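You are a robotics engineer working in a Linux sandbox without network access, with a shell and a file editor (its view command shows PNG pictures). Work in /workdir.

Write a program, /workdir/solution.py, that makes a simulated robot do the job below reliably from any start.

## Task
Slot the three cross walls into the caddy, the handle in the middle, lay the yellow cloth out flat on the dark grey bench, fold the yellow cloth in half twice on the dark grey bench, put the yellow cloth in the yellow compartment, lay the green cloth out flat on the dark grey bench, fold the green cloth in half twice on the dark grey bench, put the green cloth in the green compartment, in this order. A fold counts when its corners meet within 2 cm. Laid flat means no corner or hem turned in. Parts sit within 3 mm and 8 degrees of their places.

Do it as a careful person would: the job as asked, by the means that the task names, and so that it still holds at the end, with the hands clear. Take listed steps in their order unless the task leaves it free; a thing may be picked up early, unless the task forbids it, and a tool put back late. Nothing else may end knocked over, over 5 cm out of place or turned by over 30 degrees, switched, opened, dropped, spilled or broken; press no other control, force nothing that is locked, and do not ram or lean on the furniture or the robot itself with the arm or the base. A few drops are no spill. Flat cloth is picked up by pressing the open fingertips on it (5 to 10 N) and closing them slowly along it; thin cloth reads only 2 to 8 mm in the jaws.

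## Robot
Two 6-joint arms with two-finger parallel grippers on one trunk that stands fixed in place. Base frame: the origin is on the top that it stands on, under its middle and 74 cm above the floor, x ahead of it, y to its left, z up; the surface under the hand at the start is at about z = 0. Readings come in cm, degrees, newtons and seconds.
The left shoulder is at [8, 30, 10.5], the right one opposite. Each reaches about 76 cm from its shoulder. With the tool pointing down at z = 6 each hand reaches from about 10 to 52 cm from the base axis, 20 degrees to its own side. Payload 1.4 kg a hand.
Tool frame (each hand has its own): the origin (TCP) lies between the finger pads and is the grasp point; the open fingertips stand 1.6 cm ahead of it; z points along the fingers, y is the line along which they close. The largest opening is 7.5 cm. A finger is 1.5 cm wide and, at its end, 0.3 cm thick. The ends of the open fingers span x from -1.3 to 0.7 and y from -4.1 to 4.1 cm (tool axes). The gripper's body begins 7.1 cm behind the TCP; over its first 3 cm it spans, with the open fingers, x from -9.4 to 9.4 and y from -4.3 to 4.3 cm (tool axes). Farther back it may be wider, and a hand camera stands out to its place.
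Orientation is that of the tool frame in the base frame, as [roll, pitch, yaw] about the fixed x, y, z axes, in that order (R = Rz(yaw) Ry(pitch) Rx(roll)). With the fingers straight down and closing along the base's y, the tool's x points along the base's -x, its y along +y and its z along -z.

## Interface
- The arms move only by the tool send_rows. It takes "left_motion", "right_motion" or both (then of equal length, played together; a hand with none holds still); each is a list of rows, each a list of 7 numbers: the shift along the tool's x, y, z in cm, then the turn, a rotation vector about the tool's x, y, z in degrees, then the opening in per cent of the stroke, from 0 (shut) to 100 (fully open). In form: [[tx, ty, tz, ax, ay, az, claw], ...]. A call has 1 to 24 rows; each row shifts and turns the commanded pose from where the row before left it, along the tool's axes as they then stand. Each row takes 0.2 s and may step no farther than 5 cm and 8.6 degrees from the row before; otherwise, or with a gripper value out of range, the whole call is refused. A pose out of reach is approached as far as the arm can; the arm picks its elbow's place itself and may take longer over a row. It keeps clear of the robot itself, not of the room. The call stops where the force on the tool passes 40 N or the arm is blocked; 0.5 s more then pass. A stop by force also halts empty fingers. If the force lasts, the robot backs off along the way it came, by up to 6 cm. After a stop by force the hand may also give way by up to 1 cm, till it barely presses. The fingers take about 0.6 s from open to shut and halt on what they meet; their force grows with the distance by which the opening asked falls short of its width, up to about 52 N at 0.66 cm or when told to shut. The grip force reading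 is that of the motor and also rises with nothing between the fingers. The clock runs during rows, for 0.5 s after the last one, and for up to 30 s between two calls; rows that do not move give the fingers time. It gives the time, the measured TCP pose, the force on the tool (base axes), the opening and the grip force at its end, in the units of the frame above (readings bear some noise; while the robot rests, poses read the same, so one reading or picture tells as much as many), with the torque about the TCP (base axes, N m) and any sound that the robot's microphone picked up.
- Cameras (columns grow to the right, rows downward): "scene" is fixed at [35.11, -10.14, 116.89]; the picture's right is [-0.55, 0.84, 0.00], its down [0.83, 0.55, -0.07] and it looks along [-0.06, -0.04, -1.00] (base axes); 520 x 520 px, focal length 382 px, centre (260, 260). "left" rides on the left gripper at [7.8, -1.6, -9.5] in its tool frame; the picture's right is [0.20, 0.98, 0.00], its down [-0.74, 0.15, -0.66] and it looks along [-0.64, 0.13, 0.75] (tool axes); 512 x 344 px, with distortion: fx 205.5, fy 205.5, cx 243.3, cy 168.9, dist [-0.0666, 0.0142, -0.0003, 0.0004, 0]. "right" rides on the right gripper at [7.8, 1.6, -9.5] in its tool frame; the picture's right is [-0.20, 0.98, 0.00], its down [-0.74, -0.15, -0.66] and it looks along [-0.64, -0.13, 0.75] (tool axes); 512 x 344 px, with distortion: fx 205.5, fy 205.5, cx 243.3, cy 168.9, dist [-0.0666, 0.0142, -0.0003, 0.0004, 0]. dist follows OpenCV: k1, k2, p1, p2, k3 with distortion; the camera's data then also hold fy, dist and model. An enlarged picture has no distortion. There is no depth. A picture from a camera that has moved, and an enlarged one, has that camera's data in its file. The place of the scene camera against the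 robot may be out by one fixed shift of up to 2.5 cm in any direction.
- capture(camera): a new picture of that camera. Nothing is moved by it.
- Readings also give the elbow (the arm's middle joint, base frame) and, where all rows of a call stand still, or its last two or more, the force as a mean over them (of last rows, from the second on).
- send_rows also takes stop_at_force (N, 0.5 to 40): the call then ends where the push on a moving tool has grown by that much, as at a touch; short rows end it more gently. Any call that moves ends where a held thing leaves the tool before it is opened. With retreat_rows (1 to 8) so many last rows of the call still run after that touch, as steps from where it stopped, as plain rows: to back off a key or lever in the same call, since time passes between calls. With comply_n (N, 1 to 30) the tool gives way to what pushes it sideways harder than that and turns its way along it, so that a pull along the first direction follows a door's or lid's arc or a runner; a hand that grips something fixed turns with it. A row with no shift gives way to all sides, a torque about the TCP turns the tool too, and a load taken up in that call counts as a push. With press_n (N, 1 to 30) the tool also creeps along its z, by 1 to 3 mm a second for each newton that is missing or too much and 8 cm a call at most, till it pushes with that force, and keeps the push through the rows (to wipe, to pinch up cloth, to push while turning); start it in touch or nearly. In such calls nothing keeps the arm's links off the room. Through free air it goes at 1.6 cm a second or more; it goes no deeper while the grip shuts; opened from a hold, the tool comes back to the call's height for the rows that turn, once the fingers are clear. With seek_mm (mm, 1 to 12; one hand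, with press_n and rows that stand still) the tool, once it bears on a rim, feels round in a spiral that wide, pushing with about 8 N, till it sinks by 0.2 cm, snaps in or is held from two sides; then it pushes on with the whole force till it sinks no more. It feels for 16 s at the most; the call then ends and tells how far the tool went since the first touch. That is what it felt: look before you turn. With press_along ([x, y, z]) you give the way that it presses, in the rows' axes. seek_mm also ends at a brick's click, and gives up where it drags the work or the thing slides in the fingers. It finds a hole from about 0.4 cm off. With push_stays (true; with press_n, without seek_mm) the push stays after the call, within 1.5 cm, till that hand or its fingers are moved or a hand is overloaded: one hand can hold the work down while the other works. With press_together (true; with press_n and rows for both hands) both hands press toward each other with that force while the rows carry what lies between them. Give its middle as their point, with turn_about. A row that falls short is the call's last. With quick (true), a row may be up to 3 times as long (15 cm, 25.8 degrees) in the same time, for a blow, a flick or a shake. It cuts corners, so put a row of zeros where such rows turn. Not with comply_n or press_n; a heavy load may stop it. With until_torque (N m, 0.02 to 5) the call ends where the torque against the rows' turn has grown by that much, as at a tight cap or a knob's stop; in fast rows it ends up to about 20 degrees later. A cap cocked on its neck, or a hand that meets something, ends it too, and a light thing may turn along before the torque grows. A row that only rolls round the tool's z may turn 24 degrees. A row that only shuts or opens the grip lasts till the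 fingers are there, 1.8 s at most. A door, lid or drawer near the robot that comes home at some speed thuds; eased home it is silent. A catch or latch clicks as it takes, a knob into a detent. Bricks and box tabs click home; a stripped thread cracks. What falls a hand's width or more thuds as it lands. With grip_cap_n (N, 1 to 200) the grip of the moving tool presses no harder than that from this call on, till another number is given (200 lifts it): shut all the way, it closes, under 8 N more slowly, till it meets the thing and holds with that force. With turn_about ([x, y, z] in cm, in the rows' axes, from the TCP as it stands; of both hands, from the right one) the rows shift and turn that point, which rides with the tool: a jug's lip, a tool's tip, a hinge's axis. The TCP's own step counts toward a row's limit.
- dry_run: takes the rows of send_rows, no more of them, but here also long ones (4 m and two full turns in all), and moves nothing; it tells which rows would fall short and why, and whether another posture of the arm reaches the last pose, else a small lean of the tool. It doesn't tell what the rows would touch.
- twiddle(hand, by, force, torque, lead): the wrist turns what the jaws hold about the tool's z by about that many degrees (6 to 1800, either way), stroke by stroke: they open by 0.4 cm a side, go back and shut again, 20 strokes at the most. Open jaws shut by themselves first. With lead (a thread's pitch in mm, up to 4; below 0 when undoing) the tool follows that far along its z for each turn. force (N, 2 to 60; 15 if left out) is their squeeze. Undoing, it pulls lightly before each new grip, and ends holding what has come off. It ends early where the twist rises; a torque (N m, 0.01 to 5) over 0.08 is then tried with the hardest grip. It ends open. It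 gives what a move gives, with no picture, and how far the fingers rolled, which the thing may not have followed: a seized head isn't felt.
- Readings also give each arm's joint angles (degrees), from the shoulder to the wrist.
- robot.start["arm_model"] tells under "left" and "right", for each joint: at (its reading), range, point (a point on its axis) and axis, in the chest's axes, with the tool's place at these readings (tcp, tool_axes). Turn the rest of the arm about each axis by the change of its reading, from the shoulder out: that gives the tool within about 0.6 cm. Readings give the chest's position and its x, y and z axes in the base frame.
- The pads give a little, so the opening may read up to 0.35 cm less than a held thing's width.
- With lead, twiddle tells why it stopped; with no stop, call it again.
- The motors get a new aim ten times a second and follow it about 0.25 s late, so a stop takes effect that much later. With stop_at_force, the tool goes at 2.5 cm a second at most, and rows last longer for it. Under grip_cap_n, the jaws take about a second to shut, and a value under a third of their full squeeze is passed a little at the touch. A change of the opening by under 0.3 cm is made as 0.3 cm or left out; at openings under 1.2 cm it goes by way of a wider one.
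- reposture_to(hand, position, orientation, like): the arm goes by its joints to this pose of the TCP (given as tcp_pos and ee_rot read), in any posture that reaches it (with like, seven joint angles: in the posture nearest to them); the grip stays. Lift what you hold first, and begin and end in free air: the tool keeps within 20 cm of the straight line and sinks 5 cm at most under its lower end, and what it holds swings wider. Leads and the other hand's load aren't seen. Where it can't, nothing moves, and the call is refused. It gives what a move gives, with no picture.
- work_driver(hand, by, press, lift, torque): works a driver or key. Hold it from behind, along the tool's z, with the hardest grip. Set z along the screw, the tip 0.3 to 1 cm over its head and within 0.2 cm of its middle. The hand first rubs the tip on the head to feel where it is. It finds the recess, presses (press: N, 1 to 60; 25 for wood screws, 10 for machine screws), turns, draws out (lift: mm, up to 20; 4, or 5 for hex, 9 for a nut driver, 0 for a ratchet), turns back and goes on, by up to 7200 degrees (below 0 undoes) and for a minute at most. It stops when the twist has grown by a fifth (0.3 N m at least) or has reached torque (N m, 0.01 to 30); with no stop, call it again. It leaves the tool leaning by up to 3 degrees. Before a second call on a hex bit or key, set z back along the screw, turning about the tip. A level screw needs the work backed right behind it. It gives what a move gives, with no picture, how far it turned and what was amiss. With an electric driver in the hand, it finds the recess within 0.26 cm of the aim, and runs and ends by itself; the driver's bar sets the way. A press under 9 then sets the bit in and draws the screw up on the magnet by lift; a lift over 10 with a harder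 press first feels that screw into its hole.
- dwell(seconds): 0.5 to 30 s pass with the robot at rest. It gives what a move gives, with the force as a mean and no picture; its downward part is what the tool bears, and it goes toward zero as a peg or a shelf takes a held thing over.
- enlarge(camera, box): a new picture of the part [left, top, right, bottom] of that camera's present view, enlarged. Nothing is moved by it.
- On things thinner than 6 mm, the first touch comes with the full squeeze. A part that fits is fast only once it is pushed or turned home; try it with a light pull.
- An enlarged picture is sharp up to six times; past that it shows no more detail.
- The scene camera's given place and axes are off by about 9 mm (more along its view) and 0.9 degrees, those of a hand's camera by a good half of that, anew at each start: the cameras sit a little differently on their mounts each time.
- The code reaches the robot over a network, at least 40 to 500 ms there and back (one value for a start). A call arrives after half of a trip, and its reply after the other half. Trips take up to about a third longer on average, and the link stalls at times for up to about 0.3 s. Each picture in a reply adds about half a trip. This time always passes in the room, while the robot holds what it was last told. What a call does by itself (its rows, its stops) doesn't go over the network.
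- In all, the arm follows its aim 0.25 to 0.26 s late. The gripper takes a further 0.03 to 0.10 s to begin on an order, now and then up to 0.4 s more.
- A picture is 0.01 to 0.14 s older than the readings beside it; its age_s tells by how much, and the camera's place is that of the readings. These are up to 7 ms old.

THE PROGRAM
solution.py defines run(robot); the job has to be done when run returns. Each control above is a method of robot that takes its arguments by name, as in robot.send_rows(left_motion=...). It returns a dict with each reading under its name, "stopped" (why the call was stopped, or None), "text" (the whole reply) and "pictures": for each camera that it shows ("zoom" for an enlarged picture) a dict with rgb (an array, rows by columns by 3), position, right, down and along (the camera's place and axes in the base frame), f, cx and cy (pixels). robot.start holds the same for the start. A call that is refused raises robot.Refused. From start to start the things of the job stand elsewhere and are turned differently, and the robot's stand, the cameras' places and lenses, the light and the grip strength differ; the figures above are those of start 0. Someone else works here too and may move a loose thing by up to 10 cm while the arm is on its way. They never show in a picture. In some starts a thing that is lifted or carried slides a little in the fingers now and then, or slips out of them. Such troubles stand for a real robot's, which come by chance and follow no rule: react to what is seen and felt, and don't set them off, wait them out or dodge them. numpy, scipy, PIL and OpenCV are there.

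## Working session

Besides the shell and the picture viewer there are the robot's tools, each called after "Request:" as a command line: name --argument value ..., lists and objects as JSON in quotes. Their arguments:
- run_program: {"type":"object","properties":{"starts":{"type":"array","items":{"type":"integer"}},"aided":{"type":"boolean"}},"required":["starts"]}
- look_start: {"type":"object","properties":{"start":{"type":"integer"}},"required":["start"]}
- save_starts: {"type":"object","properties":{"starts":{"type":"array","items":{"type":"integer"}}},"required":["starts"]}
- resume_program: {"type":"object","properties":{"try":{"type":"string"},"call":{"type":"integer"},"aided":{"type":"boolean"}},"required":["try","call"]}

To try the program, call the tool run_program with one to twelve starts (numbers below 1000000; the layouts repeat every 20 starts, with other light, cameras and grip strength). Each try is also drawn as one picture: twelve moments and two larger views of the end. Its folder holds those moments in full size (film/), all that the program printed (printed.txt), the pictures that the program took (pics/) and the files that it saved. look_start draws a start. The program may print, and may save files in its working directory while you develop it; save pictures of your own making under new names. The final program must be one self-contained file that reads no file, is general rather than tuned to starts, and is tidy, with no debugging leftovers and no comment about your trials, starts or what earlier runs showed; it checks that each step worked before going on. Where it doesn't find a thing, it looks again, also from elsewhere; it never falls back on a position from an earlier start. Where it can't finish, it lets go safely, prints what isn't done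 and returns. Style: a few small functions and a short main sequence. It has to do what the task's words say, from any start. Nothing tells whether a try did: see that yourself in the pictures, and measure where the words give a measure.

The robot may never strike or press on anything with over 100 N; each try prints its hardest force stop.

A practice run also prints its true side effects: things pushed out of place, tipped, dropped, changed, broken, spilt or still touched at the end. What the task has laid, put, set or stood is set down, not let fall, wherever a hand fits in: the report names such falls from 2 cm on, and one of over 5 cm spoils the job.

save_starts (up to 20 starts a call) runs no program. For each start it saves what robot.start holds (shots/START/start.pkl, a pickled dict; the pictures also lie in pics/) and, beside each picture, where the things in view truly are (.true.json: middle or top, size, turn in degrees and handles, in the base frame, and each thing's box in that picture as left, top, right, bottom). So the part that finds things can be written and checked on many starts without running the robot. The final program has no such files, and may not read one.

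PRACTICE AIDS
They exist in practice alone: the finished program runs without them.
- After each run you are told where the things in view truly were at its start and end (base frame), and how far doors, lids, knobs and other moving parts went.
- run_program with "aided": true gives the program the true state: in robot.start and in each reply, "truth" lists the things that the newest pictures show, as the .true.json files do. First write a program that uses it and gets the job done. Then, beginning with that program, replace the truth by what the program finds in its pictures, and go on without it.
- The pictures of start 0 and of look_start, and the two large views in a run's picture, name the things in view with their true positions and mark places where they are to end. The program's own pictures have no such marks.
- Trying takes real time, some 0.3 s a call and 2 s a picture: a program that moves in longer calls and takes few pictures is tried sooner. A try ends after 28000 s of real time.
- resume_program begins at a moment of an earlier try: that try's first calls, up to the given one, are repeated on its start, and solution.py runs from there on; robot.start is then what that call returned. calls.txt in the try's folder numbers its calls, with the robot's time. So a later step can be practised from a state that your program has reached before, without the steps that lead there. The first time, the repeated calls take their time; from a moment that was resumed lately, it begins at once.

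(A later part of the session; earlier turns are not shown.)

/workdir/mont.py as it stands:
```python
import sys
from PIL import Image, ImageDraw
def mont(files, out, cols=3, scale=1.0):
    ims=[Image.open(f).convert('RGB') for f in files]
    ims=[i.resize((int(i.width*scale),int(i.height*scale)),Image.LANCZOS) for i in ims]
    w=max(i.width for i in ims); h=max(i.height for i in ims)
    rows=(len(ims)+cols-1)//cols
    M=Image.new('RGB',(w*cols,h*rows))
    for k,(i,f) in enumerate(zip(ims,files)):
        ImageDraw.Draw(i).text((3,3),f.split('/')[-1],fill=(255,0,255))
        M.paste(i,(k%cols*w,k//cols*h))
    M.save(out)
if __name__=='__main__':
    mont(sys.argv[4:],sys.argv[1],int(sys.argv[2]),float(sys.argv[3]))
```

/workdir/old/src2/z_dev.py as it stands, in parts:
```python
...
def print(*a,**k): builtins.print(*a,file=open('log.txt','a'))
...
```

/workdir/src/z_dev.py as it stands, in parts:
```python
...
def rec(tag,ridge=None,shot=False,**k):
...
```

Request:
run_program --starts '[3,4,15,0,7,10,6,9]' --aided true

```text
start 3: the program ran to its end; ended at 285 s after 178 calls; force stops 0; side effects: none; picture: runs/039_start3/film.png
truly, at the start (base frame, cm): end wall middle [26.5, -19.2, 2.3], turned 162.0 degrees; handle wall middle [27.4, -16.2, 3.6], turned 162.0 degrees; end wall middle [28.4, -13.1, 2.3], turned 162.0 degrees; yellow cloth middle [43.9, -64.1, 0.0], its own corners [[55.8, -81.0, 0.1], [58.3, -53.3, -3.7], [32.8, -47.8, 0.1], [27.9, -75.6, 0.1]], 100% lying open; yellow compartment top [40.4, 5.5, 0.5], turned 90.0 degrees; green cloth middle [14.5, -67.4, 0.0], its own corners [[28.9, -82.1, 0.1], [29.3, -54.0, 0.1], [0.9, -53.2, 0.1], [0.6, -81.3, 0.1]], 100% lying open; green compartment top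 [21.6, 5.5, 0.5], turned 90.0 degrees; wall rest middle [27.4, -16.2, 0.8], turned 72.0 degrees; cloth caddy middle [31.0, 5.5, 2.0], turned 90.0 degrees
truly, at the end (base frame, cm): end wall middle [50.1, 5.8, 2.3], turned -89.0 degrees; handle wall middle [31.3, 5.5, 3.6], turned -89.0 degrees; end wall middle [12.6, 5.4, 2.3], turned -89.0 degrees; yellow cloth middle [35.6, -21.7, 0.2], its own corners [[35.9, -38.2, 0.1], [49.0, -13.3, 0.1], [47.0, -12.9, 0.1], [31.6, -36.2, 0.1]], 55% lying open; dark grey bench top [18.5, -29.0, 0.0], turned 90.0 degrees; yellow compartment top [40.7, 5.6, 0.5], turned 91.0 degrees; green cloth middle [14.5, -67.3, 0.0], its own corners [[29.0, -82.0, 0.1], [29.0, -53.9, 0.1], [0.9, -53.2, 0.1], [0.6, -81.3, 0.1]], 100% lying open; green compartment top [22.0, 5.5, 0.5], turned 91.0 degrees; wall rest middle [12.5, -12.7, 0.8], turned 119.0 degrees; cloth caddy middle [31.4, 5.6, 2.0], turned 91.0 degrees

start 4: the program ran to its end; ended at 70 s after 45 calls; force stops 0; side effects: none; picture: runs/039_start4/film.png
truly, at the start (base frame, cm): end wall middle [25.0, -26.5, 2.3], turned -143.0 degrees; handle wall middle [23.1, -24.0, 3.6], turned -143.0 degrees; end wall middle [21.2, -21.4, 2.3], turned -143.0 degrees; yellow cloth middle [36.0, -59.9, 0.1], its own corners [[51.4, -73.6, 0.1], [49.8, -45.5, 0.1], [21.4, -46.7, 0.1], [23.1, -74.8, 0.3]], 100% lying open; yellow compartment top [35.4, 5.5, 0.5], turned 90.0 degrees; green cloth middle [8.8, -65.7, 0.1], its own corners [[23.9, -79.7, 0.1], [22.9, -51.7, 0.2], [-5.5, -52.2, 0.1], [-4.4, -80.3, 0.1]], 100% lying open; green compartment top [16.6, 5.5, 0.5], turned 90.0 degrees; wall rest middle [23.1, -24.0, 0.8], turned 127.0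 degrees; cloth caddy middle [26.0, 5.5, 2.0], turned 90.0 degrees
truly, at the end (base frame, cm): end wall middle [25.1, -26.5, 2.3], turned -143.0 degrees; handle wall middle [26.0, 5.5, 3.6], turned -90.0 degrees; end wall middle [21.2, -21.4, 2.3], turned -143.0 degrees; yellow cloth middle [36.0, -59.9, 0.1], its own corners [[51.4, -73.6, 0.1], [49.8, -45.5, 0.1], [21.4, -46.7, 0.1], [23.1, -74.8, 0.3]], 100% lying open; dark grey bench top [13.5, -29.0, 0.0], turned 90.0 degrees; yellow compartment top [35.4, 5.5, 0.5], turned 90.0 degrees; green cloth middle [8.8, -65.7, 0.1], its own corners [[23.9, -79.7, 0.1], [22.9, -51.7, 0.2], [-5.5, -52.2, 0.1], [-4.4, -80.3, 0.1]], 100% lying open; green compartment top [16.6, 5.5, 0.5], turned 90.0 degrees; cloth caddy middle [26.0, 5.5, 2.0], turned 90.0 degrees; wall rest middle [23.1, -24.0, 0.8], turned 127.0 degrees; wipes carton middle [-13.0, 24.0, 5.5], turned 86.0 degrees

start 15: the program ran to its end; ended at 94 s after 56 calls; force stops 0; side effects: none; picture: runs/039_start15/film.png
truly, at the start (base frame, cm): end wall middle [33.8, -19.9, 2.3], turned -171.0 degrees; handle wall middle [33.3, -16.8, 3.6], turned -171.0 degrees; end wall middle [32.8, -13.6, 2.3], turned -171.0 degrees; yellow cloth middle [41.2, -69.5, 0.1], its own corners [[56.9, -82.9, 0.1], [54.7, -54.8, 0.1], [26.4, -56.6, 0.1], [28.6, -84.6, 0.3]], 100% lying open; dark grey bench top [18.5, -29.0, 0.0], turned 90.0 degrees; yellow compartment top [40.4, 5.5, 0.5], turned 90.0 degrees; green cloth middle [10.8, -62.6, 0.0], its own corners [[18.2, -81.9, 0.1], [29.6, -56.2, 0.1], [3.9, -44.2, 0.1], [-7.5, -70.0, 0.1]], 100% lying open; green compartment top [21.6, 5.5, 0.5], turned 90.0 degrees; wall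 rest middle [33.3, -16.8, 0.8], turned 99.0 degrees; cloth caddy middle [31.0, 5.5, 2.0], turned 90.0 degrees
truly, at the end (base frame, cm): end wall middle [33.8, -19.8, 2.3], turned -171.0 degrees; handle wall middle [31.0, 5.5, 3.6], turned -90.0 degrees; end wall middle [32.8, -13.5, 2.3], turned -171.0 degrees; yellow cloth middle [41.2, -69.5, 0.1], its own corners [[56.9, -82.9, 0.1], [54.7, -54.8, 0.1], [26.4, -56.6, 0.1], [28.6, -84.6, 0.3]], 100% lying open; dark grey bench top [18.5, -29.0, 0.0], turned 90.0 degrees; yellow compartment top [40.4, 5.5, 0.5], turned 90.0 degrees; green cloth middle [10.8, -62.6, 0.0], its own corners [[18.2, -81.9, 0.1], [29.6, -56.2, 0.1], [3.9, -44.2, 0.1], [-7.5, -70.0, 0.1]], 100% lying open; green compartment top [21.6, 5.5, 0.5], turned 90.0 degrees; cloth caddy middle [31.0, 5.5, 2.0], turned 90.0 degrees; wall rest middle [33.3, -16.7, 0.8], turned 99.0 degrees; wipes carton middle [-8.0, 24.0, 5.5], turned 86.0 degrees

start 0: the program ran to its end; ended at 75 s after 50 calls; force stops 0; side effects: none; picture: runs/039_start0/film.png
truly, at the start (base frame, cm): end wall middle [27.3, -18.4, 2.3], turned 165.0 degrees; handle wall middle [28.1, -15.3, 3.6], turned 165.0 degrees; end wall middle [28.9, -12.2, 2.3], turned 165.0 degrees; yellow cloth middle [43.2, -65.6, 0.0], its own corners [[59.5, -76.8, -2.7], [54.6, -49.3, 0.1], [26.7, -54.8, 0.1], [32.8, -82.3, 0.3]], 100% lying open; dark grey bench top [18.5, -29.0, 0.0], turned 90.0 degrees; yellow compartment top [40.4, 5.5, 0.5], turned 90.0 degrees; green cloth middle [15.8, -65.2, 0.1], its own corners [[25.3, -83.5, 0.1], [33.9, -56.8, 0.1], [7.1, -47.6, 0.1], [-1.6, -74.4, 0.1]], 100% lying open; green compartment top [21.6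, 5.5, 0.5], turned 90.0 degrees; wall rest middle [28.1, -15.3, 0.8], turned 75.0 degrees; cloth caddy middle [31.0, 5.5, 2.0], turned 90.0 degrees
truly, at the end (base frame, cm): end wall middle [27.4, -18.1, 2.3], turned 165.0 degrees; handle wall middle [31.0, 5.4, 3.6], turned -90.0 degrees; end wall middle [29.0, -11.9, 2.3], turned 165.0 degrees; yellow cloth middle [43.2, -65.6, 0.0], its own corners [[59.5, -76.8, -2.7], [54.6, -49.3, 0.1], [26.7, -54.8, 0.1], [32.8, -82.3, 0.3]], 100% lying open; dark grey bench top [18.5, -29.0, 0.0], turned 90.0 degrees; yellow compartment top [40.4, 5.5, 0.5], turned 90.0 degrees; green cloth middle [15.8, -65.2, 0.1], its own corners [[25.3, -83.5, 0.1], [33.9, -56.8, 0.1], [7.1, -47.6, 0.1], [-1.6, -74.4, 0.1]], 100% lying open; green compartment top [21.6, 5.5, 0.5], turned 90.0 degrees; cloth caddy middle [31.0, 5.5, 2.0], turned 90.0 degrees; wall rest middle [28.2, -14.9, 0.8], turned 75.0 degrees; wipes carton middle [-8.0, 24.0, 5.5], turned 86.0 degrees

start 7: the program ran to its end; ended at 234 s after 142 calls; force stops 0; side effects: yellow cloth is still touched; picture: runs/039_start7/film.png
truly, at the start (base frame, cm): end wall middle [27.3, -17.7, 2.3], turned -145.0 degrees; handle wall middle [25.5, -15.1, 3.6], turned -145.0 degrees; end wall middle [23.7, -12.5, 2.3], turned -145.0 degrees; yellow cloth middle [35.9, -66.9, 0.1], its own corners [[48.9, -82.9, 0.1], [51.8, -54.9, 0.1], [23.7, -51.5, 0.1], [20.8, -79.5, 0.3]], 100% lying open; dark grey bench top [13.5, -29.0, 0.0], turned 90.0 degrees; yellow compartment top [35.4, 5.5, 0.5], turned 90.0 degrees; green cloth middle [10.4, -60.7, 0.1], its own corners [[24.0, -76.2, 0.1], [25.9, -48.1, 0.1], [-2.4, -45.8, 0.1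], [-4.2, -73.8, 0.1]], 100% lying open; green compartment top [16.6, 5.5, 0.5], turned 90.0 degrees; wall rest middle [25.5, -15.1, 0.8], turned 125.0 degrees; cloth caddy middle [26.0, 5.5, 2.0], turned 90.0 degrees
truly, at the end (base frame, cm): end wall middle [7.2, 5.4, 2.3], turned -90.0 degrees; handle wall middle [26.0, 5.4, 3.6], turned -90.0 degrees; end wall middle [44.8, 5.5, 2.3], turned -90.0 degrees; yellow cloth middle [33.1, -26.7, 0.3], its own corners [[43.4, -42.0, 0.1], [45.5, -13.9, 0.1], [25.0, -11.9, 0.1], [21.2, -39.6, 0.3]], 80% lying open; dark grey bench top [13.5, -29.0, 0.0], turned 90.0 degrees; yellow compartment top [35.4, 5.5, 0.5], turned 90.0 degrees; green cloth middle [10.4, -60.7, 0.0], its own corners [[24.1, -76.1, 0.1], [25.8, -48.0, 0.1], [-2.4, -45.8, 0.1], [-4.2, -73.9, 0.1]], 100% lying open; green compartment top [16.6, 5.5, 0.5], turned 90.0 degrees; cloth caddy middle [26.0, 5.5, 2.0], turned 90.0 degrees; wall rest middle [10.2, -12.6, 0.8], turned 120.0 degrees

start 10: the program ran to its end; ended at 322 s after 206 calls; force stops 0; side effects: none; picture: runs/039_start10/film.png
truly, at the start (base frame, cm): end wall middle [29.4, -23.1, 2.3], turned 174.0 degrees; handle wall middle [29.7, -19.9, 3.6], turned 174.0 degrees; end wall middle [30.1, -16.8, 2.3], turned 174.0 degrees; yellow cloth middle [39.0, -66.0, 0.0], its own corners [[52.2, -81.9, 0.1], [53.2, -54.0, -3.0], [26.7, -50.7, 0.1], [24.0, -78.7, 0.3]], 100% lying open; dark grey bench top [13.5, -29.0, 0.0], turned 90.0 degrees; yellow compartment top [35.4, 5.5, 0.5], turned 90.0 degrees; green cloth middle [12.1, -60.5, 0.1], its own corners [[24.0, -77.3, 0.2], [28.8, -49.6, 0.1], [1.0, -44.3, 0.1], [-3.8, -72.0, 0.1]],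 100% lying open; green compartment top [16.6, 5.5, 0.5], turned 90.0 degrees; wall rest middle [29.7, -19.9, 0.8], turned 84.0 degrees; cloth caddy middle [26.0, 5.5, 2.0], turned 90.0 degrees
truly, at the end (base frame, cm): end wall middle [44.7, 5.5, 2.3], turned -90.0 degrees; handle wall middle [25.9, 5.5, 3.6], turned -90.0 degrees; end wall middle [7.1, 5.6, 2.3], turned -90.0 degrees; yellow cloth middle [34.5, -17.2, 0.9], its own corners [[39.3, -28.4, 0.1], [37.5, -29.2, 0.2], [44.3, -8.7, 0.1], [34.5, -13.3, 0.1]], 36% lying open; dark grey bench top [13.5, -29.0, 0.0], turned 90.0 degrees; yellow compartment top [35.3, 5.6, 0.5], turned 90.0 degrees; green cloth middle [12.1, -60.5, 0.0], its own corners [[24.1, -77.3, 0.1], [28.8, -49.5, 0.1], [1.0, -44.3, 0.1], [-3.8, -72.0, 0.1]], 100% lying open; green compartment top [16.5, 5.6, 0.5], turned 90.0 degrees; cloth caddy middle [25.9, 5.6, 2.0], turned 90.0 degrees; wall rest middle [10.3, -12.8, 0.8], turned 119.0 degrees

start 6: the program ran to its end; ended at 329 s after 210 calls; force stops 0; side effects: none; picture: runs/039_start6/film.png
truly, at the start (base frame, cm): end wall middle [26.0, -22.8, 2.3], turned 165.0 degrees; handle wall middle [26.8, -19.7, 3.6], turned 165.0 degrees; end wall middle [27.6, -16.6, 2.3], turned 165.0 degrees; yellow cloth middle [35.5, -66.4, 0.0], its own corners [[47.2, -83.4, 0.1], [52.4, -55.7, 0.1], [24.5, -50.1, 0.1], [19.4, -77.7, 0.1]], 100% lying open; dark grey bench top [13.5, -29.0, 0.0], turned 90.0 degrees; yellow compartment top [35.4, 5.5, 0.5], turned 90.0 degrees; green cloth middle [9.3, -65.5, 0.1], its own corners [[21.0, -82.5, 0.1], [26.2, -54.8, 0.1], [-1.6, -49.2, 0.1], [-6.8, -76.8, 0.1]], 100% lying open; green compartment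 top [16.6, 5.5, 0.5], turned 90.0 degrees; wall rest middle [26.8, -19.7, 0.8], turned 75.0 degrees; cloth caddy middle [26.0, 5.5, 2.0], turned 90.0 degrees
truly, at the end (base frame, cm): end wall middle [44.8, 5.6, 2.3], turned -90.0 degrees; handle wall middle [26.0, 5.6, 3.6], turned -90.0 degrees; end wall middle [7.2, 5.6, 2.3], turned -90.0 degrees; yellow cloth middle [33.9, -20.1, 0.8], its own corners [[37.6, -29.6, 0.1], [40.1, -28.0, 0.1], [42.6, -23.2, 0.1], [42.8, -21.2, 0.3]], 29% lying open; dark grey bench top [13.5, -29.0, 0.0], turned 90.0 degrees; yellow compartment top [35.4, 5.5, 0.5], turned 90.0 degrees; green cloth middle [9.3, -65.5, 0.0], its own corners [[21.1, -82.5, 0.1], [26.1, -54.7, 0.1], [-1.6, -49.2, 0.1], [-6.8, -76.8, 0.1]], 100% lying open; green compartment top [16.6, 5.5, 0.5], turned 90.0 degrees; wall rest middle [12.0, -12.0, 0.8], turned 119.0 degrees; cloth caddy middle [26.0, 5.5, 2.0], turned 90.0 degrees

start 9: the program ran to its end; ended at 473 s after 273 calls; force stops 0; side effects: none; picture: runs/039_start9/film.png
truly, at the start (base frame, cm): end wall middle [23.6, -17.8, 2.3], turned -176.0 degrees; handle wall middle [23.4, -14.6, 3.6], turned -176.0 degrees; end wall middle [23.2, -11.4, 2.3], turned -176.0 degrees; yellow cloth middle [38.0, -60.6, 0.0], its own corners [[48.3, -78.5, 0.1], [53.4, -51.4, -3.7], [28.5, -43.4, 0.1], [21.0, -70.5, 0.1]], 100% lying open; dark grey bench top [13.5, -29.0, 0.0], turned 90.0 degrees; yellow compartment top [35.4, 5.5, 0.5], turned 90.0 degrees; green cloth middle [13.1, -61.0, 0.1], its own corners [[27.7, -75.6, 0.1], [27.8, -47.5, 0.2], [-0.6, -46.9, 0.1], [-0.7, -75.0, 0.1]], 100% lying open; green compartment top [16.6, 5.5, 0.5],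 turned 90.0 degrees; wall rest middle [23.4, -14.6, 0.8], turned 94.0 degrees; cloth caddy middle [26.0, 5.5, 2.0], turned 90.0 degrees
truly, at the end (base frame, cm): end wall middle [44.8, 5.4, 2.3], turned -90.0 degrees; handle wall middle [26.0, 5.5, 3.6], turned -90.0 degrees; end wall middle [7.2, 5.4, 2.3], turned -90.0 degrees; yellow cloth middle [35.5, 6.2, 1.2], its own corners [[39.8, -3.6, 0.6], [37.8, -3.3, 0.7], [44.2, 5.5, 0.6], [44.5, 3.3, 0.9]], 30% lying open; dark grey bench top [13.5, -29.0, 0.0], turned 90.0 degrees; yellow compartment top [35.4, 5.5, 0.5], turned 90.0 degrees; green cloth middle [33.8, -22.2, 0.3], its own corners [[30.9, -38.5, 0.1], [47.9, -16.0, 0.1], [45.4, -12.6, 0.1], [31.1, -36.5, 0.1]], 54% lying open; wall rest middle [11.3, -12.4, 0.8], turned 119.0 degrees; cloth caddy middle [26.0, 5.5, 2.0], turned 90.0 degrees
```

```bash
cd /workdir; for s in 3 4 15 0 7 10 6 9; do echo "--- $s"; grep -v "^  File\|^    [a-z~^]\|^      *[~^]\|Traceback\|^$" runs/039_start$s/log.txt | tail -3 | sed 's/ real=[0-9]*//; s/  */ /g; s/\[ /[/g; s/ \]/]/g' | cut -c1-220; done
cat > an.py <<'E'
import sys,json,glob,numpy as np
np.set_printoptions(precision=1,suppress=True,linewidth=220,floatmode='fixed')
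def H(a): return np.array([np.cos(np.radians(a)),np.sin(np.radians(a))])
def f(v): return ' '.join(f'{x:+.1f}' for x in np.ravel(v))
for d in sorted(glob.glob(f'runs/{sys.argv[1]}_start*/rec.jsonl')):
    R=[json.loads(l) for l in open(d)]; last=None
    for i,r in enumerate(R):
        if r['tag']=='see': last=r
        if r['tag']!='plan': continue
        G={}
        for q in R[i:]:
            if q['tag']=='plan' and G: break
            G.setdefault(q['tag'],q)
        u=H(r['angle']); n=H(r['angle']-90); m=np.array(r['middle'][:2]); B=np.array([u,n]).T
        P0=(np.array(last['P'])[:,:2]-m)@B
        s=f"{d[5:-10]:12s} {r['colour'][0]} {r['stage']:5s} v{r['v']} o{r['opening']} "
        # corners: sign along ridge (left -, right +), side (front +: leads the laying, ends on the bottom... )
        if r['stage']=='once':
            idx=[[int(np.argmax(a*P0[:,0]+b*P0[:,1])) for b in (-1,1)] for a in (-1,1)]
            s+='mid '+f([P0[k,1].mean() for k in idx])+' | spot '+f(((np.array(r['spots'])[:,:2]-m)@B)[:,1])
            if 'pressed' in G: s+=' tip '+f(((np.array(G['pressed']['tips'])[:,:2]-np.array(r['spots'])[:,:2])@B)[:,1])
            for t in ('gathered','raised'):
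                if t in G and G[t]['P']:
                    P=(np.array(G[t]['P'])[:,:2]-m)@B; s+=f' | {t[0]} '+' /'.join(f([(P-P0)[k[0],1],-(P-P0)[k[1],1]]) for k in idx)+' w '+f(G[t]['w'])
            if 'see' in G:
                P=np.array(G['see']['P'])[:,:2]; B2=np.array([H(-121),H(-31)]).T
                s+=' || '+' /'.join(f((P[k[0]]-P[k[1]])@B2) for k in idx)
        else:
            s+='spot '+f(((np.array(r['spots'])[:,:2]-m)@B)[:,1])+' ends '+f(np.sort(P0[:,1]))
            for t in ('gathered','raised','hung'):
                if t in G: s+=f' {t[0]} '+' '.join(f'{w:.2f}' for w in G[t]['w'])
            if 'see' in G:
                P=np.array(G['see']['P'])[:,:2]; o=np.argsort(P0[:,1]); s+=' || '+' /'.join(f(p) for p in (P-P.mean(0))[o])+f' max {max(np.linalg.norm(a-b) for a in P for b in P):.1f}'
        print(s)
E
python3 an.py 039
```

```text
--- 3
 TEXT 176 ['left hand out of reach, approached as far as the arm can: row 1 (row 1: the arm would meet the other arm; short by 1.4 cm and 1.0 degrees)']
 DEV['stage']=stage; p=f(cell,colour,*([p] if p else [])); mark(cell,colour+stage,p=p)
<run_path>.Stopped: a pose was out of reach
--- 4
== slot 1 place -3.2 grasp [2. 0. 1.8] lean 35
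 TEXT 44 ['left hand out of reach, approached as far as the arm can: row 7 (row 7: the arm would meet the other arm; short by 2.0 cm and 6.0 degrees)']
<run_path>.Stopped: a pose was out of reach
--- 15
== slot 1 place -3.2 grasp [-6. 0. 1.8] lean 40
 TEXT 55 ['left hand out of reach, approached as far as the arm can: row 10 (row 10: the arm would meet the other arm; short by 0.5 cm and 0.0 degrees)']
<run_path>.Stopped: a pose was out of reach
--- 0
== slot 1 place -3.2 grasp [-4. 0. 1.8] lean 40
 TEXT 49 ['left hand out of reach, approached as far as the arm can: row 10 (row 10: the arm would meet the other arm; short by 2.5 cm and 1.0 degrees)']
<run_path>.Stopped: a pose was out of reach
--- 7
 STOP 140 stopped in row 6 (right hand): the held thing left the tool; the commanded pose is now the measured one
 DEV['stage']=stage; p=f(cell,colour,*([p] if p else [])); mark(cell,colour+stage,p=p)
<run_path>.Slipped: stopped in row 6 (right hand): the held thing left the tool; the commanded pose is now the measured one
--- 10
 locate share 0.13 moved [-0.06 -0.59 0.04] [-0.1 0.09 0.77]
 DEV['stage']=stage; p=f(cell,colour,*([p] if p else [])); mark(cell,colour+stage,p=p)
<run_path>.Lost: a part is not where it was
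--- 6
 locate share 0.14 moved [-0.11 0.34 0.06] [-0.03 0.04 0.05]
 DEV['stage']=stage; p=f(cell,colour,*([p] if p else [])); mark(cell,colour+stage,p=p)
<run_path>.Lost: a part is not where it was
--- 9
 locate share 0.12 moved [-0.15 -0.29 -0.03] [-0.16 0.1 1.06]
 DEV['stage']=stage; p=f(cell,colour,*([p] if p else [])); mark(cell,colour+stage,p=p)
<run_path>.Lost: a part is not where it was
039_start10  y once  v2 o6.5 mid -0.2 -1.4 | spot +0.0 -0.3 tip -0.1 +0.1 | g +3.2 +4.1 /+2.4 +1.6 w +0.2 +0.2 | r +2.7 +4.8 /+3.0 +3.0 w +0.2 +0.2 || +0.6 +0.6 /+0.7 +0.9
039_start10  y twice v2 o6.5 spot +0.4 +0.6 ends -14.2 -13.6 +13.8 +14.6 g 0.21 1.15 r 0.21 1.15 h 0.21 1.13 || +5.4 +11.2 /-1.4 -9.3 /-4.4 +6.6 /+0.4 -8.5 max 21.6
039_start3   y once  v1 o5.5 mid +0.6 -0.2 | spot -0.1 +0.2 tip +0.3 +0.3 | g +2.1 +3.5 /+2.4 +2.0 w +0.4 +0.2 | r +2.5 +5.6 /+2.7 +3.2 w +0.2 +0.2 || -0.7 +1.9 /-0.4 +4.7
039_start3   y twice v1 o5.5 spot +0.8 +0.5 ends -13.4 -12.7 +14.7 +15.3
039_start6   y once  v0 o5.5 mid -0.0 -1.3 | spot +0.1 +0.2 tip +0.1 +0.1 | g +1.9 +2.3 /+3.4 +2.8 w +0.2 +0.2 | r +2.2 +2.9 /+2.8 +4.0 w +0.2 +0.2 || -0.6 +3.7 /-0.4 +2.6
039_start6   y twice v0 o5.5 spot +0.3 +0.1 ends -14.1 -13.4 +13.5 +14.0 g 0.34 1.09 r 0.22 0.78 h 0.22 0.22 || -0.7 -2.5 /+1.8 +2.3 /-3.2 -4.1 /+2.0 +4.3 max 9.9
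039_start7   y once  v3 o6.5 mid -0.0 -1.3 | spot +0.2 -0.3 tip -0.3 +0.3
039_start9   y once  v1 o5.5 mid -0.0 -1.3 | spot -0.0 -0.3 tip -0.0 +0.1 | g +2.0 +2.1 /+2.5 +1.8 w +0.2 +0.2 | r +3.3 +3.3 /+3.4 +2.9 w +0.2 +0.2 || -0.2 -0.0 /+0.0 +0.7
039_start9   y twice v1 o5.5 spot +0.4 +0.9 ends -13.5 -13.2 +14.5 +14.5 g 0.20 0.32 r 0.20 0.32 h 0.20 0.32 || -0.3 +0.0 /+0.8 +0.9 /+0.7 +0.7 /-1.3 -1.7 max 3.3
039_start9   y in    v1 o5.5 spot -0.3 +0.8 ends -14.3 -14.2 -13.3 -12.5 g 0.44 0.12 r 0.16 0.12 h 0.16 0.12 || +2.6 +5.0 /+2.9 +2.9 /-3.7 -3.8 /-1.7 -4.1 max 10.9
039_start9   g once  v2 o6.5 mid -0.0 -1.3 | spot +0.0 -0.3 tip -0.0 +0.1 | g +0.9 +3.0 /+5.5 +3.2 w +0.2 +0.9 | r +1.0 +3.9 /+5.8 +4.5 w +0.2 +0.2 || +1.6 +3.9 /+1.8 +0.9
```

```bash
cd /workdir; grep -h " see " runs/039_start{9,6,3}/log.txt | sed 's/  */ /g; s/\[ /[/g; s/ \]/]/g' | cut -c1-250; R=runs/039_start9; ls $R | grep "^k" | tail -62 | tr '\n' ' '
```

```text
 see yellow at [38.51 -60.55] -12.7 size [27.5 29.77] area 694 TRUE open 1.0 top 0.3 d [26.4 27.8 28.1 28.4 37.8 40.3] corners [48.6 -78.2 0.1] [53.5 -51.1 -3.7] [28.5 -43.3 0.1] [21.2 -70.4 0.1] err [1.6 0.2 6.1 0.5]
 see yellow at [31.8 -26.62] -9.7 size [29.33 28.97] area 781 TRUE open 1.0 top 0.3 d [28.1 28.1 28.2 28.3 39.4 40.2] corners [43.8 -43.3 0.1] [48.2 -15.6 0.1] [20.4 -10.7 0.1] [16.1 -38.5 0.3] err [0.3 0.3 0.2 0.3]
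 see yellow at [34.52 -21.71] -30.6 size [14.76 28.76] area 387 TRUE open 0.55 top 1.0 d [0.2 0.7 27.8 27.8 28. 28.] corners [33.2 -37.5 0.1] [47.3 -13.3 0.2] [47.2 -13.5 0.1] [32.6 -37.1 0.1]
 see yellow at [38.23 -25.55] -7.1 size [14.94 14.79] area 191 TRUE open 0.28 top 3.8 d [0.2 1.3 1.5 2. 3.1 3.3] corners [42.9 -33.7 0.1] [43.9 -31.9 0.4] [45. -31. 0.1] [44.9 -31.2 0.1]
 see green at [13.3 -60.9] 0.0 size [29.6 29.2] area 801 TRUE open 1.0 top 0.2 d [28.2 28.2 28.3 28.4 39.7 40.3] corners [28. -75.5 0.1] [27.7 -47.3 0.1] [-0.6 -47. 0.1] [-0.4 -75.2 0.1] err [0.1 0.1 0.2 0.2]
 see green at [31.82 -57.33] -6.5 size [29.51 29.15] area 797 TRUE open 1.0 top 0.1 d [28. 28.1 28.4 28.5 39.6 40.3] corners [44.8 -73.4 0.1] [47.7 -45.5 0.1] [19.5 -42. 0.1] [16.5 -69.9 0.1] err [0.2 0.4 0.2 0.3]
 see green at [31.88 -26.6] -7.5 size [29.57 29.09] area 785 TRUE open 1.0 top 0.2 d [28.2 28.2 28.2 28.3 39.6 40.2] corners [44.5 -42.8 0.1] [47.8 -14.8 0.1] [19.8 -11.1 0.1] [16.6 -39.2 0.1] err [0.3 0.3 0.2 0.1]
 see green at [33.46 -21.94] -36.7 size [15.69 29.45] area 388 TRUE open 0.54 top 2.4 d [2. 4.2 26.5 27.9 28.2 29.7] corners [30.9 -38.3 0.1] [47.7 -15.7 0.1] [45.2 -12.3 0.1] [31.1 -36.3 0.1]
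 see yellow at [35.57 -65.84] -10.5 size [28.59 28.93] area 733 TRUE open 1.0 top 0.2 d [28.1 28.2 28.4 28.5 39.7 40.3] corners [47.1 -83. 0.1] [52.1 -55.3 0.1] [24.2 -49.9 0.1] [19.2 -77.5 0.1] err [0.4 0.2 1.8 0.7]
 see yellow at [32.04 -26.49] -7.7 size [29.28 28.94] area 779 TRUE open 1.0 top 0.3 d [28.1 28.1 28.2 28.4 39.5 40.3] corners [44.7 -42.9 0.1] [48.1 -14.9 0.1] [20. -11.1 0.1] [16.8 -39. 0.3] err [0.1 0.3 0.2 0.5]
 see yellow at [33.71 -21.89] -32.1 size [14.16 28.81] area 366 TRUE open 0.51 top 2.1 d [2.7 3.8 27.2 27.4 27.6 28.2] corners [32.3 -37.5 0.1] [47. -14.1 0.1] [43.5 -12.8 0.1] [29.8 -36.5 0.1]
 see yellow at [34.12 -20.75] -7.7 size [15.91 15.94] area 200 TRUE open 0.29 top 3.7 d [2. 3. 5.4 7.3 8.1 9.9] corners [37.2 -29.3 0.1] [39.7 -27.7 0.1] [42.1 -22.9 0.1] [42.3 -20.9 0.3]
 see yellow at [42.42 -63.81] -10.7 size [29.37 28.8] area 757 TRUE open 1.0 top 0.3 d [26.4 28.1 28.2 28.4 37.9 40.4] corners [52.4 -81.5 0.1] [55.3 -53.8 -3.7] [29.9 -47.9 0.1] [24.6 -75.7 0.1] err [1. 1.5 1.9 1.9]
 see yellow at [32.42 -26.55] -6.0 size [29.22 28.78] area 777 TRUE open 1.0 top 0.3 d [28.1 28.1 28.3 28.3 39.4 40.3] corners [44.4 -42.8 0.1] [47.2 -14.9 0.1] [19.2 -11.5 0.1] [16.4 -39.4 0.2] err [0.6 0.8 1.3 1.]
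 see yellow at [34.54 -22.17] -31.6 size [16.28 28.59] area 393 TRUE open 0.55 top 1.8 d [2. 4.7 27.6 27.9 28.1 28.8] corners [33.1 -38.4 0.1] [46.6 -13.7 0.1] [44.6 -13.2 0.1] [28.8 -36.3 0.1]
k042_95.jpg k043_96.jpg k044_96.jpg k045_101.jpg k046_102.jpg k047_102.jpg k048_105.jpg k049_113.jpg k050_115c.jpg k051_124c.jpg k052_124.jpg k053_128.jpg k054_129.jpg k055_140gl.jpg k056_141gr.jpg k057_144rl.jpg k058_145rr.jpg k059_147hl.jpg k060_148hr.jpg k061_150ll.jpg k062_151lr.jpg k063_156c.jpg k064_156.jpg k065_159.jpg k066_160.jpg k067_168gl.jpg k068_169gr.jpg k069_172rl.jpg k070_173rr.jpg k071_176hl.jpg k072_177hr.jpg k073_179ll.jpg k074_180lr.jpg k075_184c.jpg k076_188.jpg k077_189.jpg k078_201gl.jpg k079_202gr.jpg k080_205rl.jpg k081_206rr.jpg k082_209hl.jpg k083_210hr.jpg k084_213ll.jpg k085_214lr.jpg k086_219e.jpg k087_221c.jpg k088_229c.jpg k089_237c.jpg k090_237.jpg k091_241.jpg k092_242.jpg k093_254gl.jpg k094_255gr.jpg k095_258rl.jpg k096_259rr.jpg k097_261hl.jpg k098_262hr.jpg k099_264ll.jpg k100_265lr.jpg k101_270c.jpg k102_270.jpg k103_273.jpg 
```

```bash
cd /workdir; R=runs/039_start9; python3 - <<'E'
import json
for l in open('runs/039_start9/rec.jsonl'):
    r=json.loads(l)
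    if r['stage']=='once' and r['colour']=='yellow': print(r['tag'],r.get('middle'),r.get('angle'),r['tips'],r['P'])
E
python3 mont.py v/m.png 4 0.9 $R/k052_124.jpg $R/k053_128.jpg $R/k054_129.jpg $R/k055_140gl.jpg $R/k064_156.jpg $R/k065_159.jpg $R/k066_160.jpg $R/k075_184c.jpg
```

```text
plan [31.54, -26.4, 0.0] -101.49945404076237 [[34.72, -13.32, 5.34], [28.86, -39.65, 5.06]] [[43.81, -43.35, 0.1], [48.2, -15.61, 0.1], [20.36, -10.73, 0.1], [16.08, -38.47, 0.3]]
pressed [31.54, -26.4, 0.0] -101.49945404076237 [[33.97, -14.63, 0.05], [29.34, -38.14, 0.21]] [[43.81, -43.35, 0.1], [48.2, -15.61, 0.1], [20.36, -10.73, 0.1], [16.08, -38.47, 0.3]]
gathered [31.54, -26.4, 0.0] -101.49945404076237 [[34.0, -14.48, 0.07], [29.28, -38.11, 0.21]] [[41.31, -42.97, 0.1], [46.19, -15.23, 0.1], [22.46, -10.92, 0.1], [17.88, -38.65, 0.3]]
raised [31.54, -26.4, 0.0] -101.49945404076237 [[34.47, -14.72, 4.15], [29.57, -38.16, 2.81]] [[40.51, -42.57, 0.1], [44.99, -14.74, 0.1], [23.66, -10.91, 0.1], [18.98, -38.64, 0.3]]
hung [31.54, -26.4, 0.0] -101.49945404076237 [[53.78, -18.86, 15.0], [41.42, -39.91, 14.98]] [[41.71, -43.16, 3.6], [55.62, -18.65, 3.9], [55.32, -18.76, 2.5], [41.41, -43.07, 3.5]]
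laid [31.54, -26.4, 0.0] -101.49945404076237 [[36.18, -8.53, 1.36], [23.81, -29.1, 1.44]] [[33.27, -37.53, 0.2], [47.38, -13.52, 0.2], [47.28, -13.62, 0.1], [32.57, -37.14, 0.1]]
see None None [[30.59, 27.98, 13.97], [16.42, -52.47, 14.14]] [[33.17, -37.53, 0.1], [47.28, -13.32, 0.2], [47.18, -13.52, 0.1], [32.57, -37.14, 0.1]]
```

View /workdir/v/m.png

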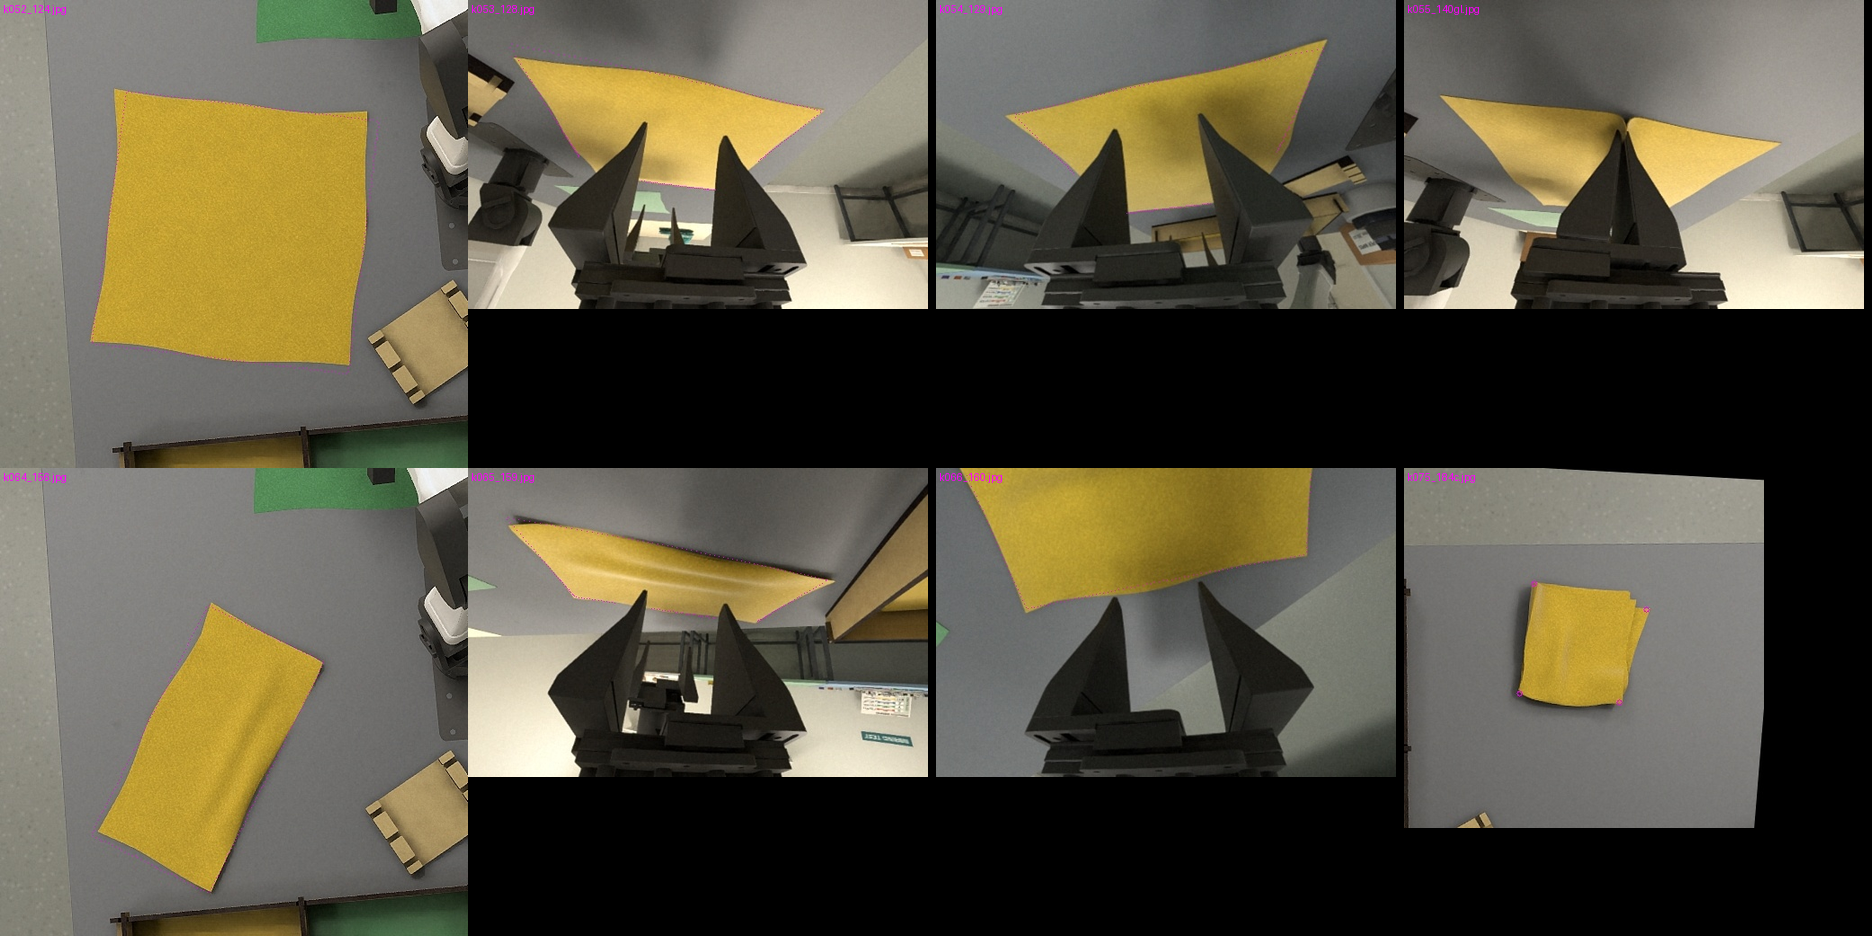

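```bash
cd /workdir; cat > an2.py <<'E'
import sys,json,glob,numpy as np
def H(a): return np.array([np.cos(np.radians(a)),np.sin(np.radians(a))])
def f(v): return ' '.join(f'{x:+.1f}' for x in np.ravel(v))
for d in sorted(glob.glob(f'runs/{sys.argv[1]}_start*/rec.jsonl')):
    R=[json.loads(l) for l in open(d)]
    for i,r in enumerate(R):
        if r['tag']!='plan' or r['stage']!='once': continue
        G={}
        for q in R[i:]:
            if q['tag']=='plan' and G: break
            G.setdefault(q['tag'],q)
        if 'see' not in G: continue
        u=H(r['angle']); n=H(r['angle']-90); m=np.array(r['middle'][:2]); B=np.array([u,n]).T
        P0=(np.array(r['P'])[:,:2]-m)@B
        idx=[[int(np.argmax(a*P0[:,0]+b*P0[:,1])) for b in (-1,1)] for a in (-1,1)]
        for e,k in enumerate(idx):
            s=f"{d[5:-10]:12s} {r['colour'][0]} o{r['opening']} {'LR'[e]} "
            for t in ('pressed','gathered','raised','hung','laid'):
                P=np.array(G[t]['P']); L=np.linalg.norm(P[k]-G[t]['tips'][e],axis=1); s+=f' {t[0]} {L[0]:.1f} {L[1]:.1f} ({L[0]-L[1]:+.1f})'
            P=np.array(G['see']['P'])[:,:2]; print(s,'||',f((P[k[0]]-P[k[1]])@np.array([H(-121),H(-31)]).T))
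E
python3 an2.py 039
```

```text
039_start10  y o6.5 L  p 14.5 14.1 (+0.4) g 11.3 10.2 (+1.1) r 11.8 10.3 (+1.5) h 11.1 10.9 (+0.2) l 11.1 10.8 (+0.3) || +0.6 +0.6
039_start10  y o6.5 R  p 15.5 13.3 (+2.2) g 13.0 11.6 (+1.3) r 12.5 11.0 (+1.5) h 11.8 11.9 (-0.1) l 13.2 12.2 (+1.0) || +0.7 +0.9
039_start3   y o5.5 L  p 13.9 14.6 (-0.7) g 11.8 11.2 (+0.6) r 11.5 10.1 (+1.4) h 11.5 10.8 (+0.6) l 11.8 9.9 (+2.0) || -0.7 +1.9
039_start3   y o5.5 R  p 15.0 13.7 (+1.3) g 13.0 11.4 (+1.6) r 12.6 10.6 (+2.0) h 13.6 10.4 (+3.1) l 13.8 9.3 (+4.5) || -0.4 +4.7
039_start6   y o5.5 L  p 14.6 14.1 (+0.5) g 12.7 11.8 (+0.9) r 12.5 11.9 (+0.6) h 11.8 12.9 (-1.1) l 12.7 9.0 (+3.7) || -0.6 +3.7
039_start6   y o5.5 R  p 15.7 12.9 (+2.8) g 12.9 9.9 (+3.0) r 13.4 9.4 (+3.9) h 11.4 9.8 (+1.6) l 12.5 10.1 (+2.4) || -0.4 +2.6
039_start9   y o5.5 L  p 14.3 14.2 (+0.1) g 12.2 12.1 (+0.1) r 11.3 12.2 (-0.9) h 11.3 12.6 (-1.3) l 12.3 12.3 (+0.0) || -0.2 -0.0
039_start9   y o5.5 R  p 15.4 13.3 (+2.1) g 13.0 11.4 (+1.6) r 12.1 10.9 (+1.2) h 11.8 11.9 (-0.1) l 12.7 12.0 (+0.8) || +0.0 +0.7
039_start9   g o6.5 L  p 14.3 14.1 (+0.2) g 13.5 10.8 (+2.7) r 13.4 10.6 (+2.8) h 13.1 10.8 (+2.3) l 14.1 10.2 (+3.9) || +1.6 +3.9
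039_start9   g o6.5 R  p 15.4 13.2 (+2.2) g 10.5 10.2 (+0.3) r 10.6 9.4 (+1.3) h 11.0 10.2 (+0.8) l 11.2 9.8 (+1.4) || +1.8 +0.9
```

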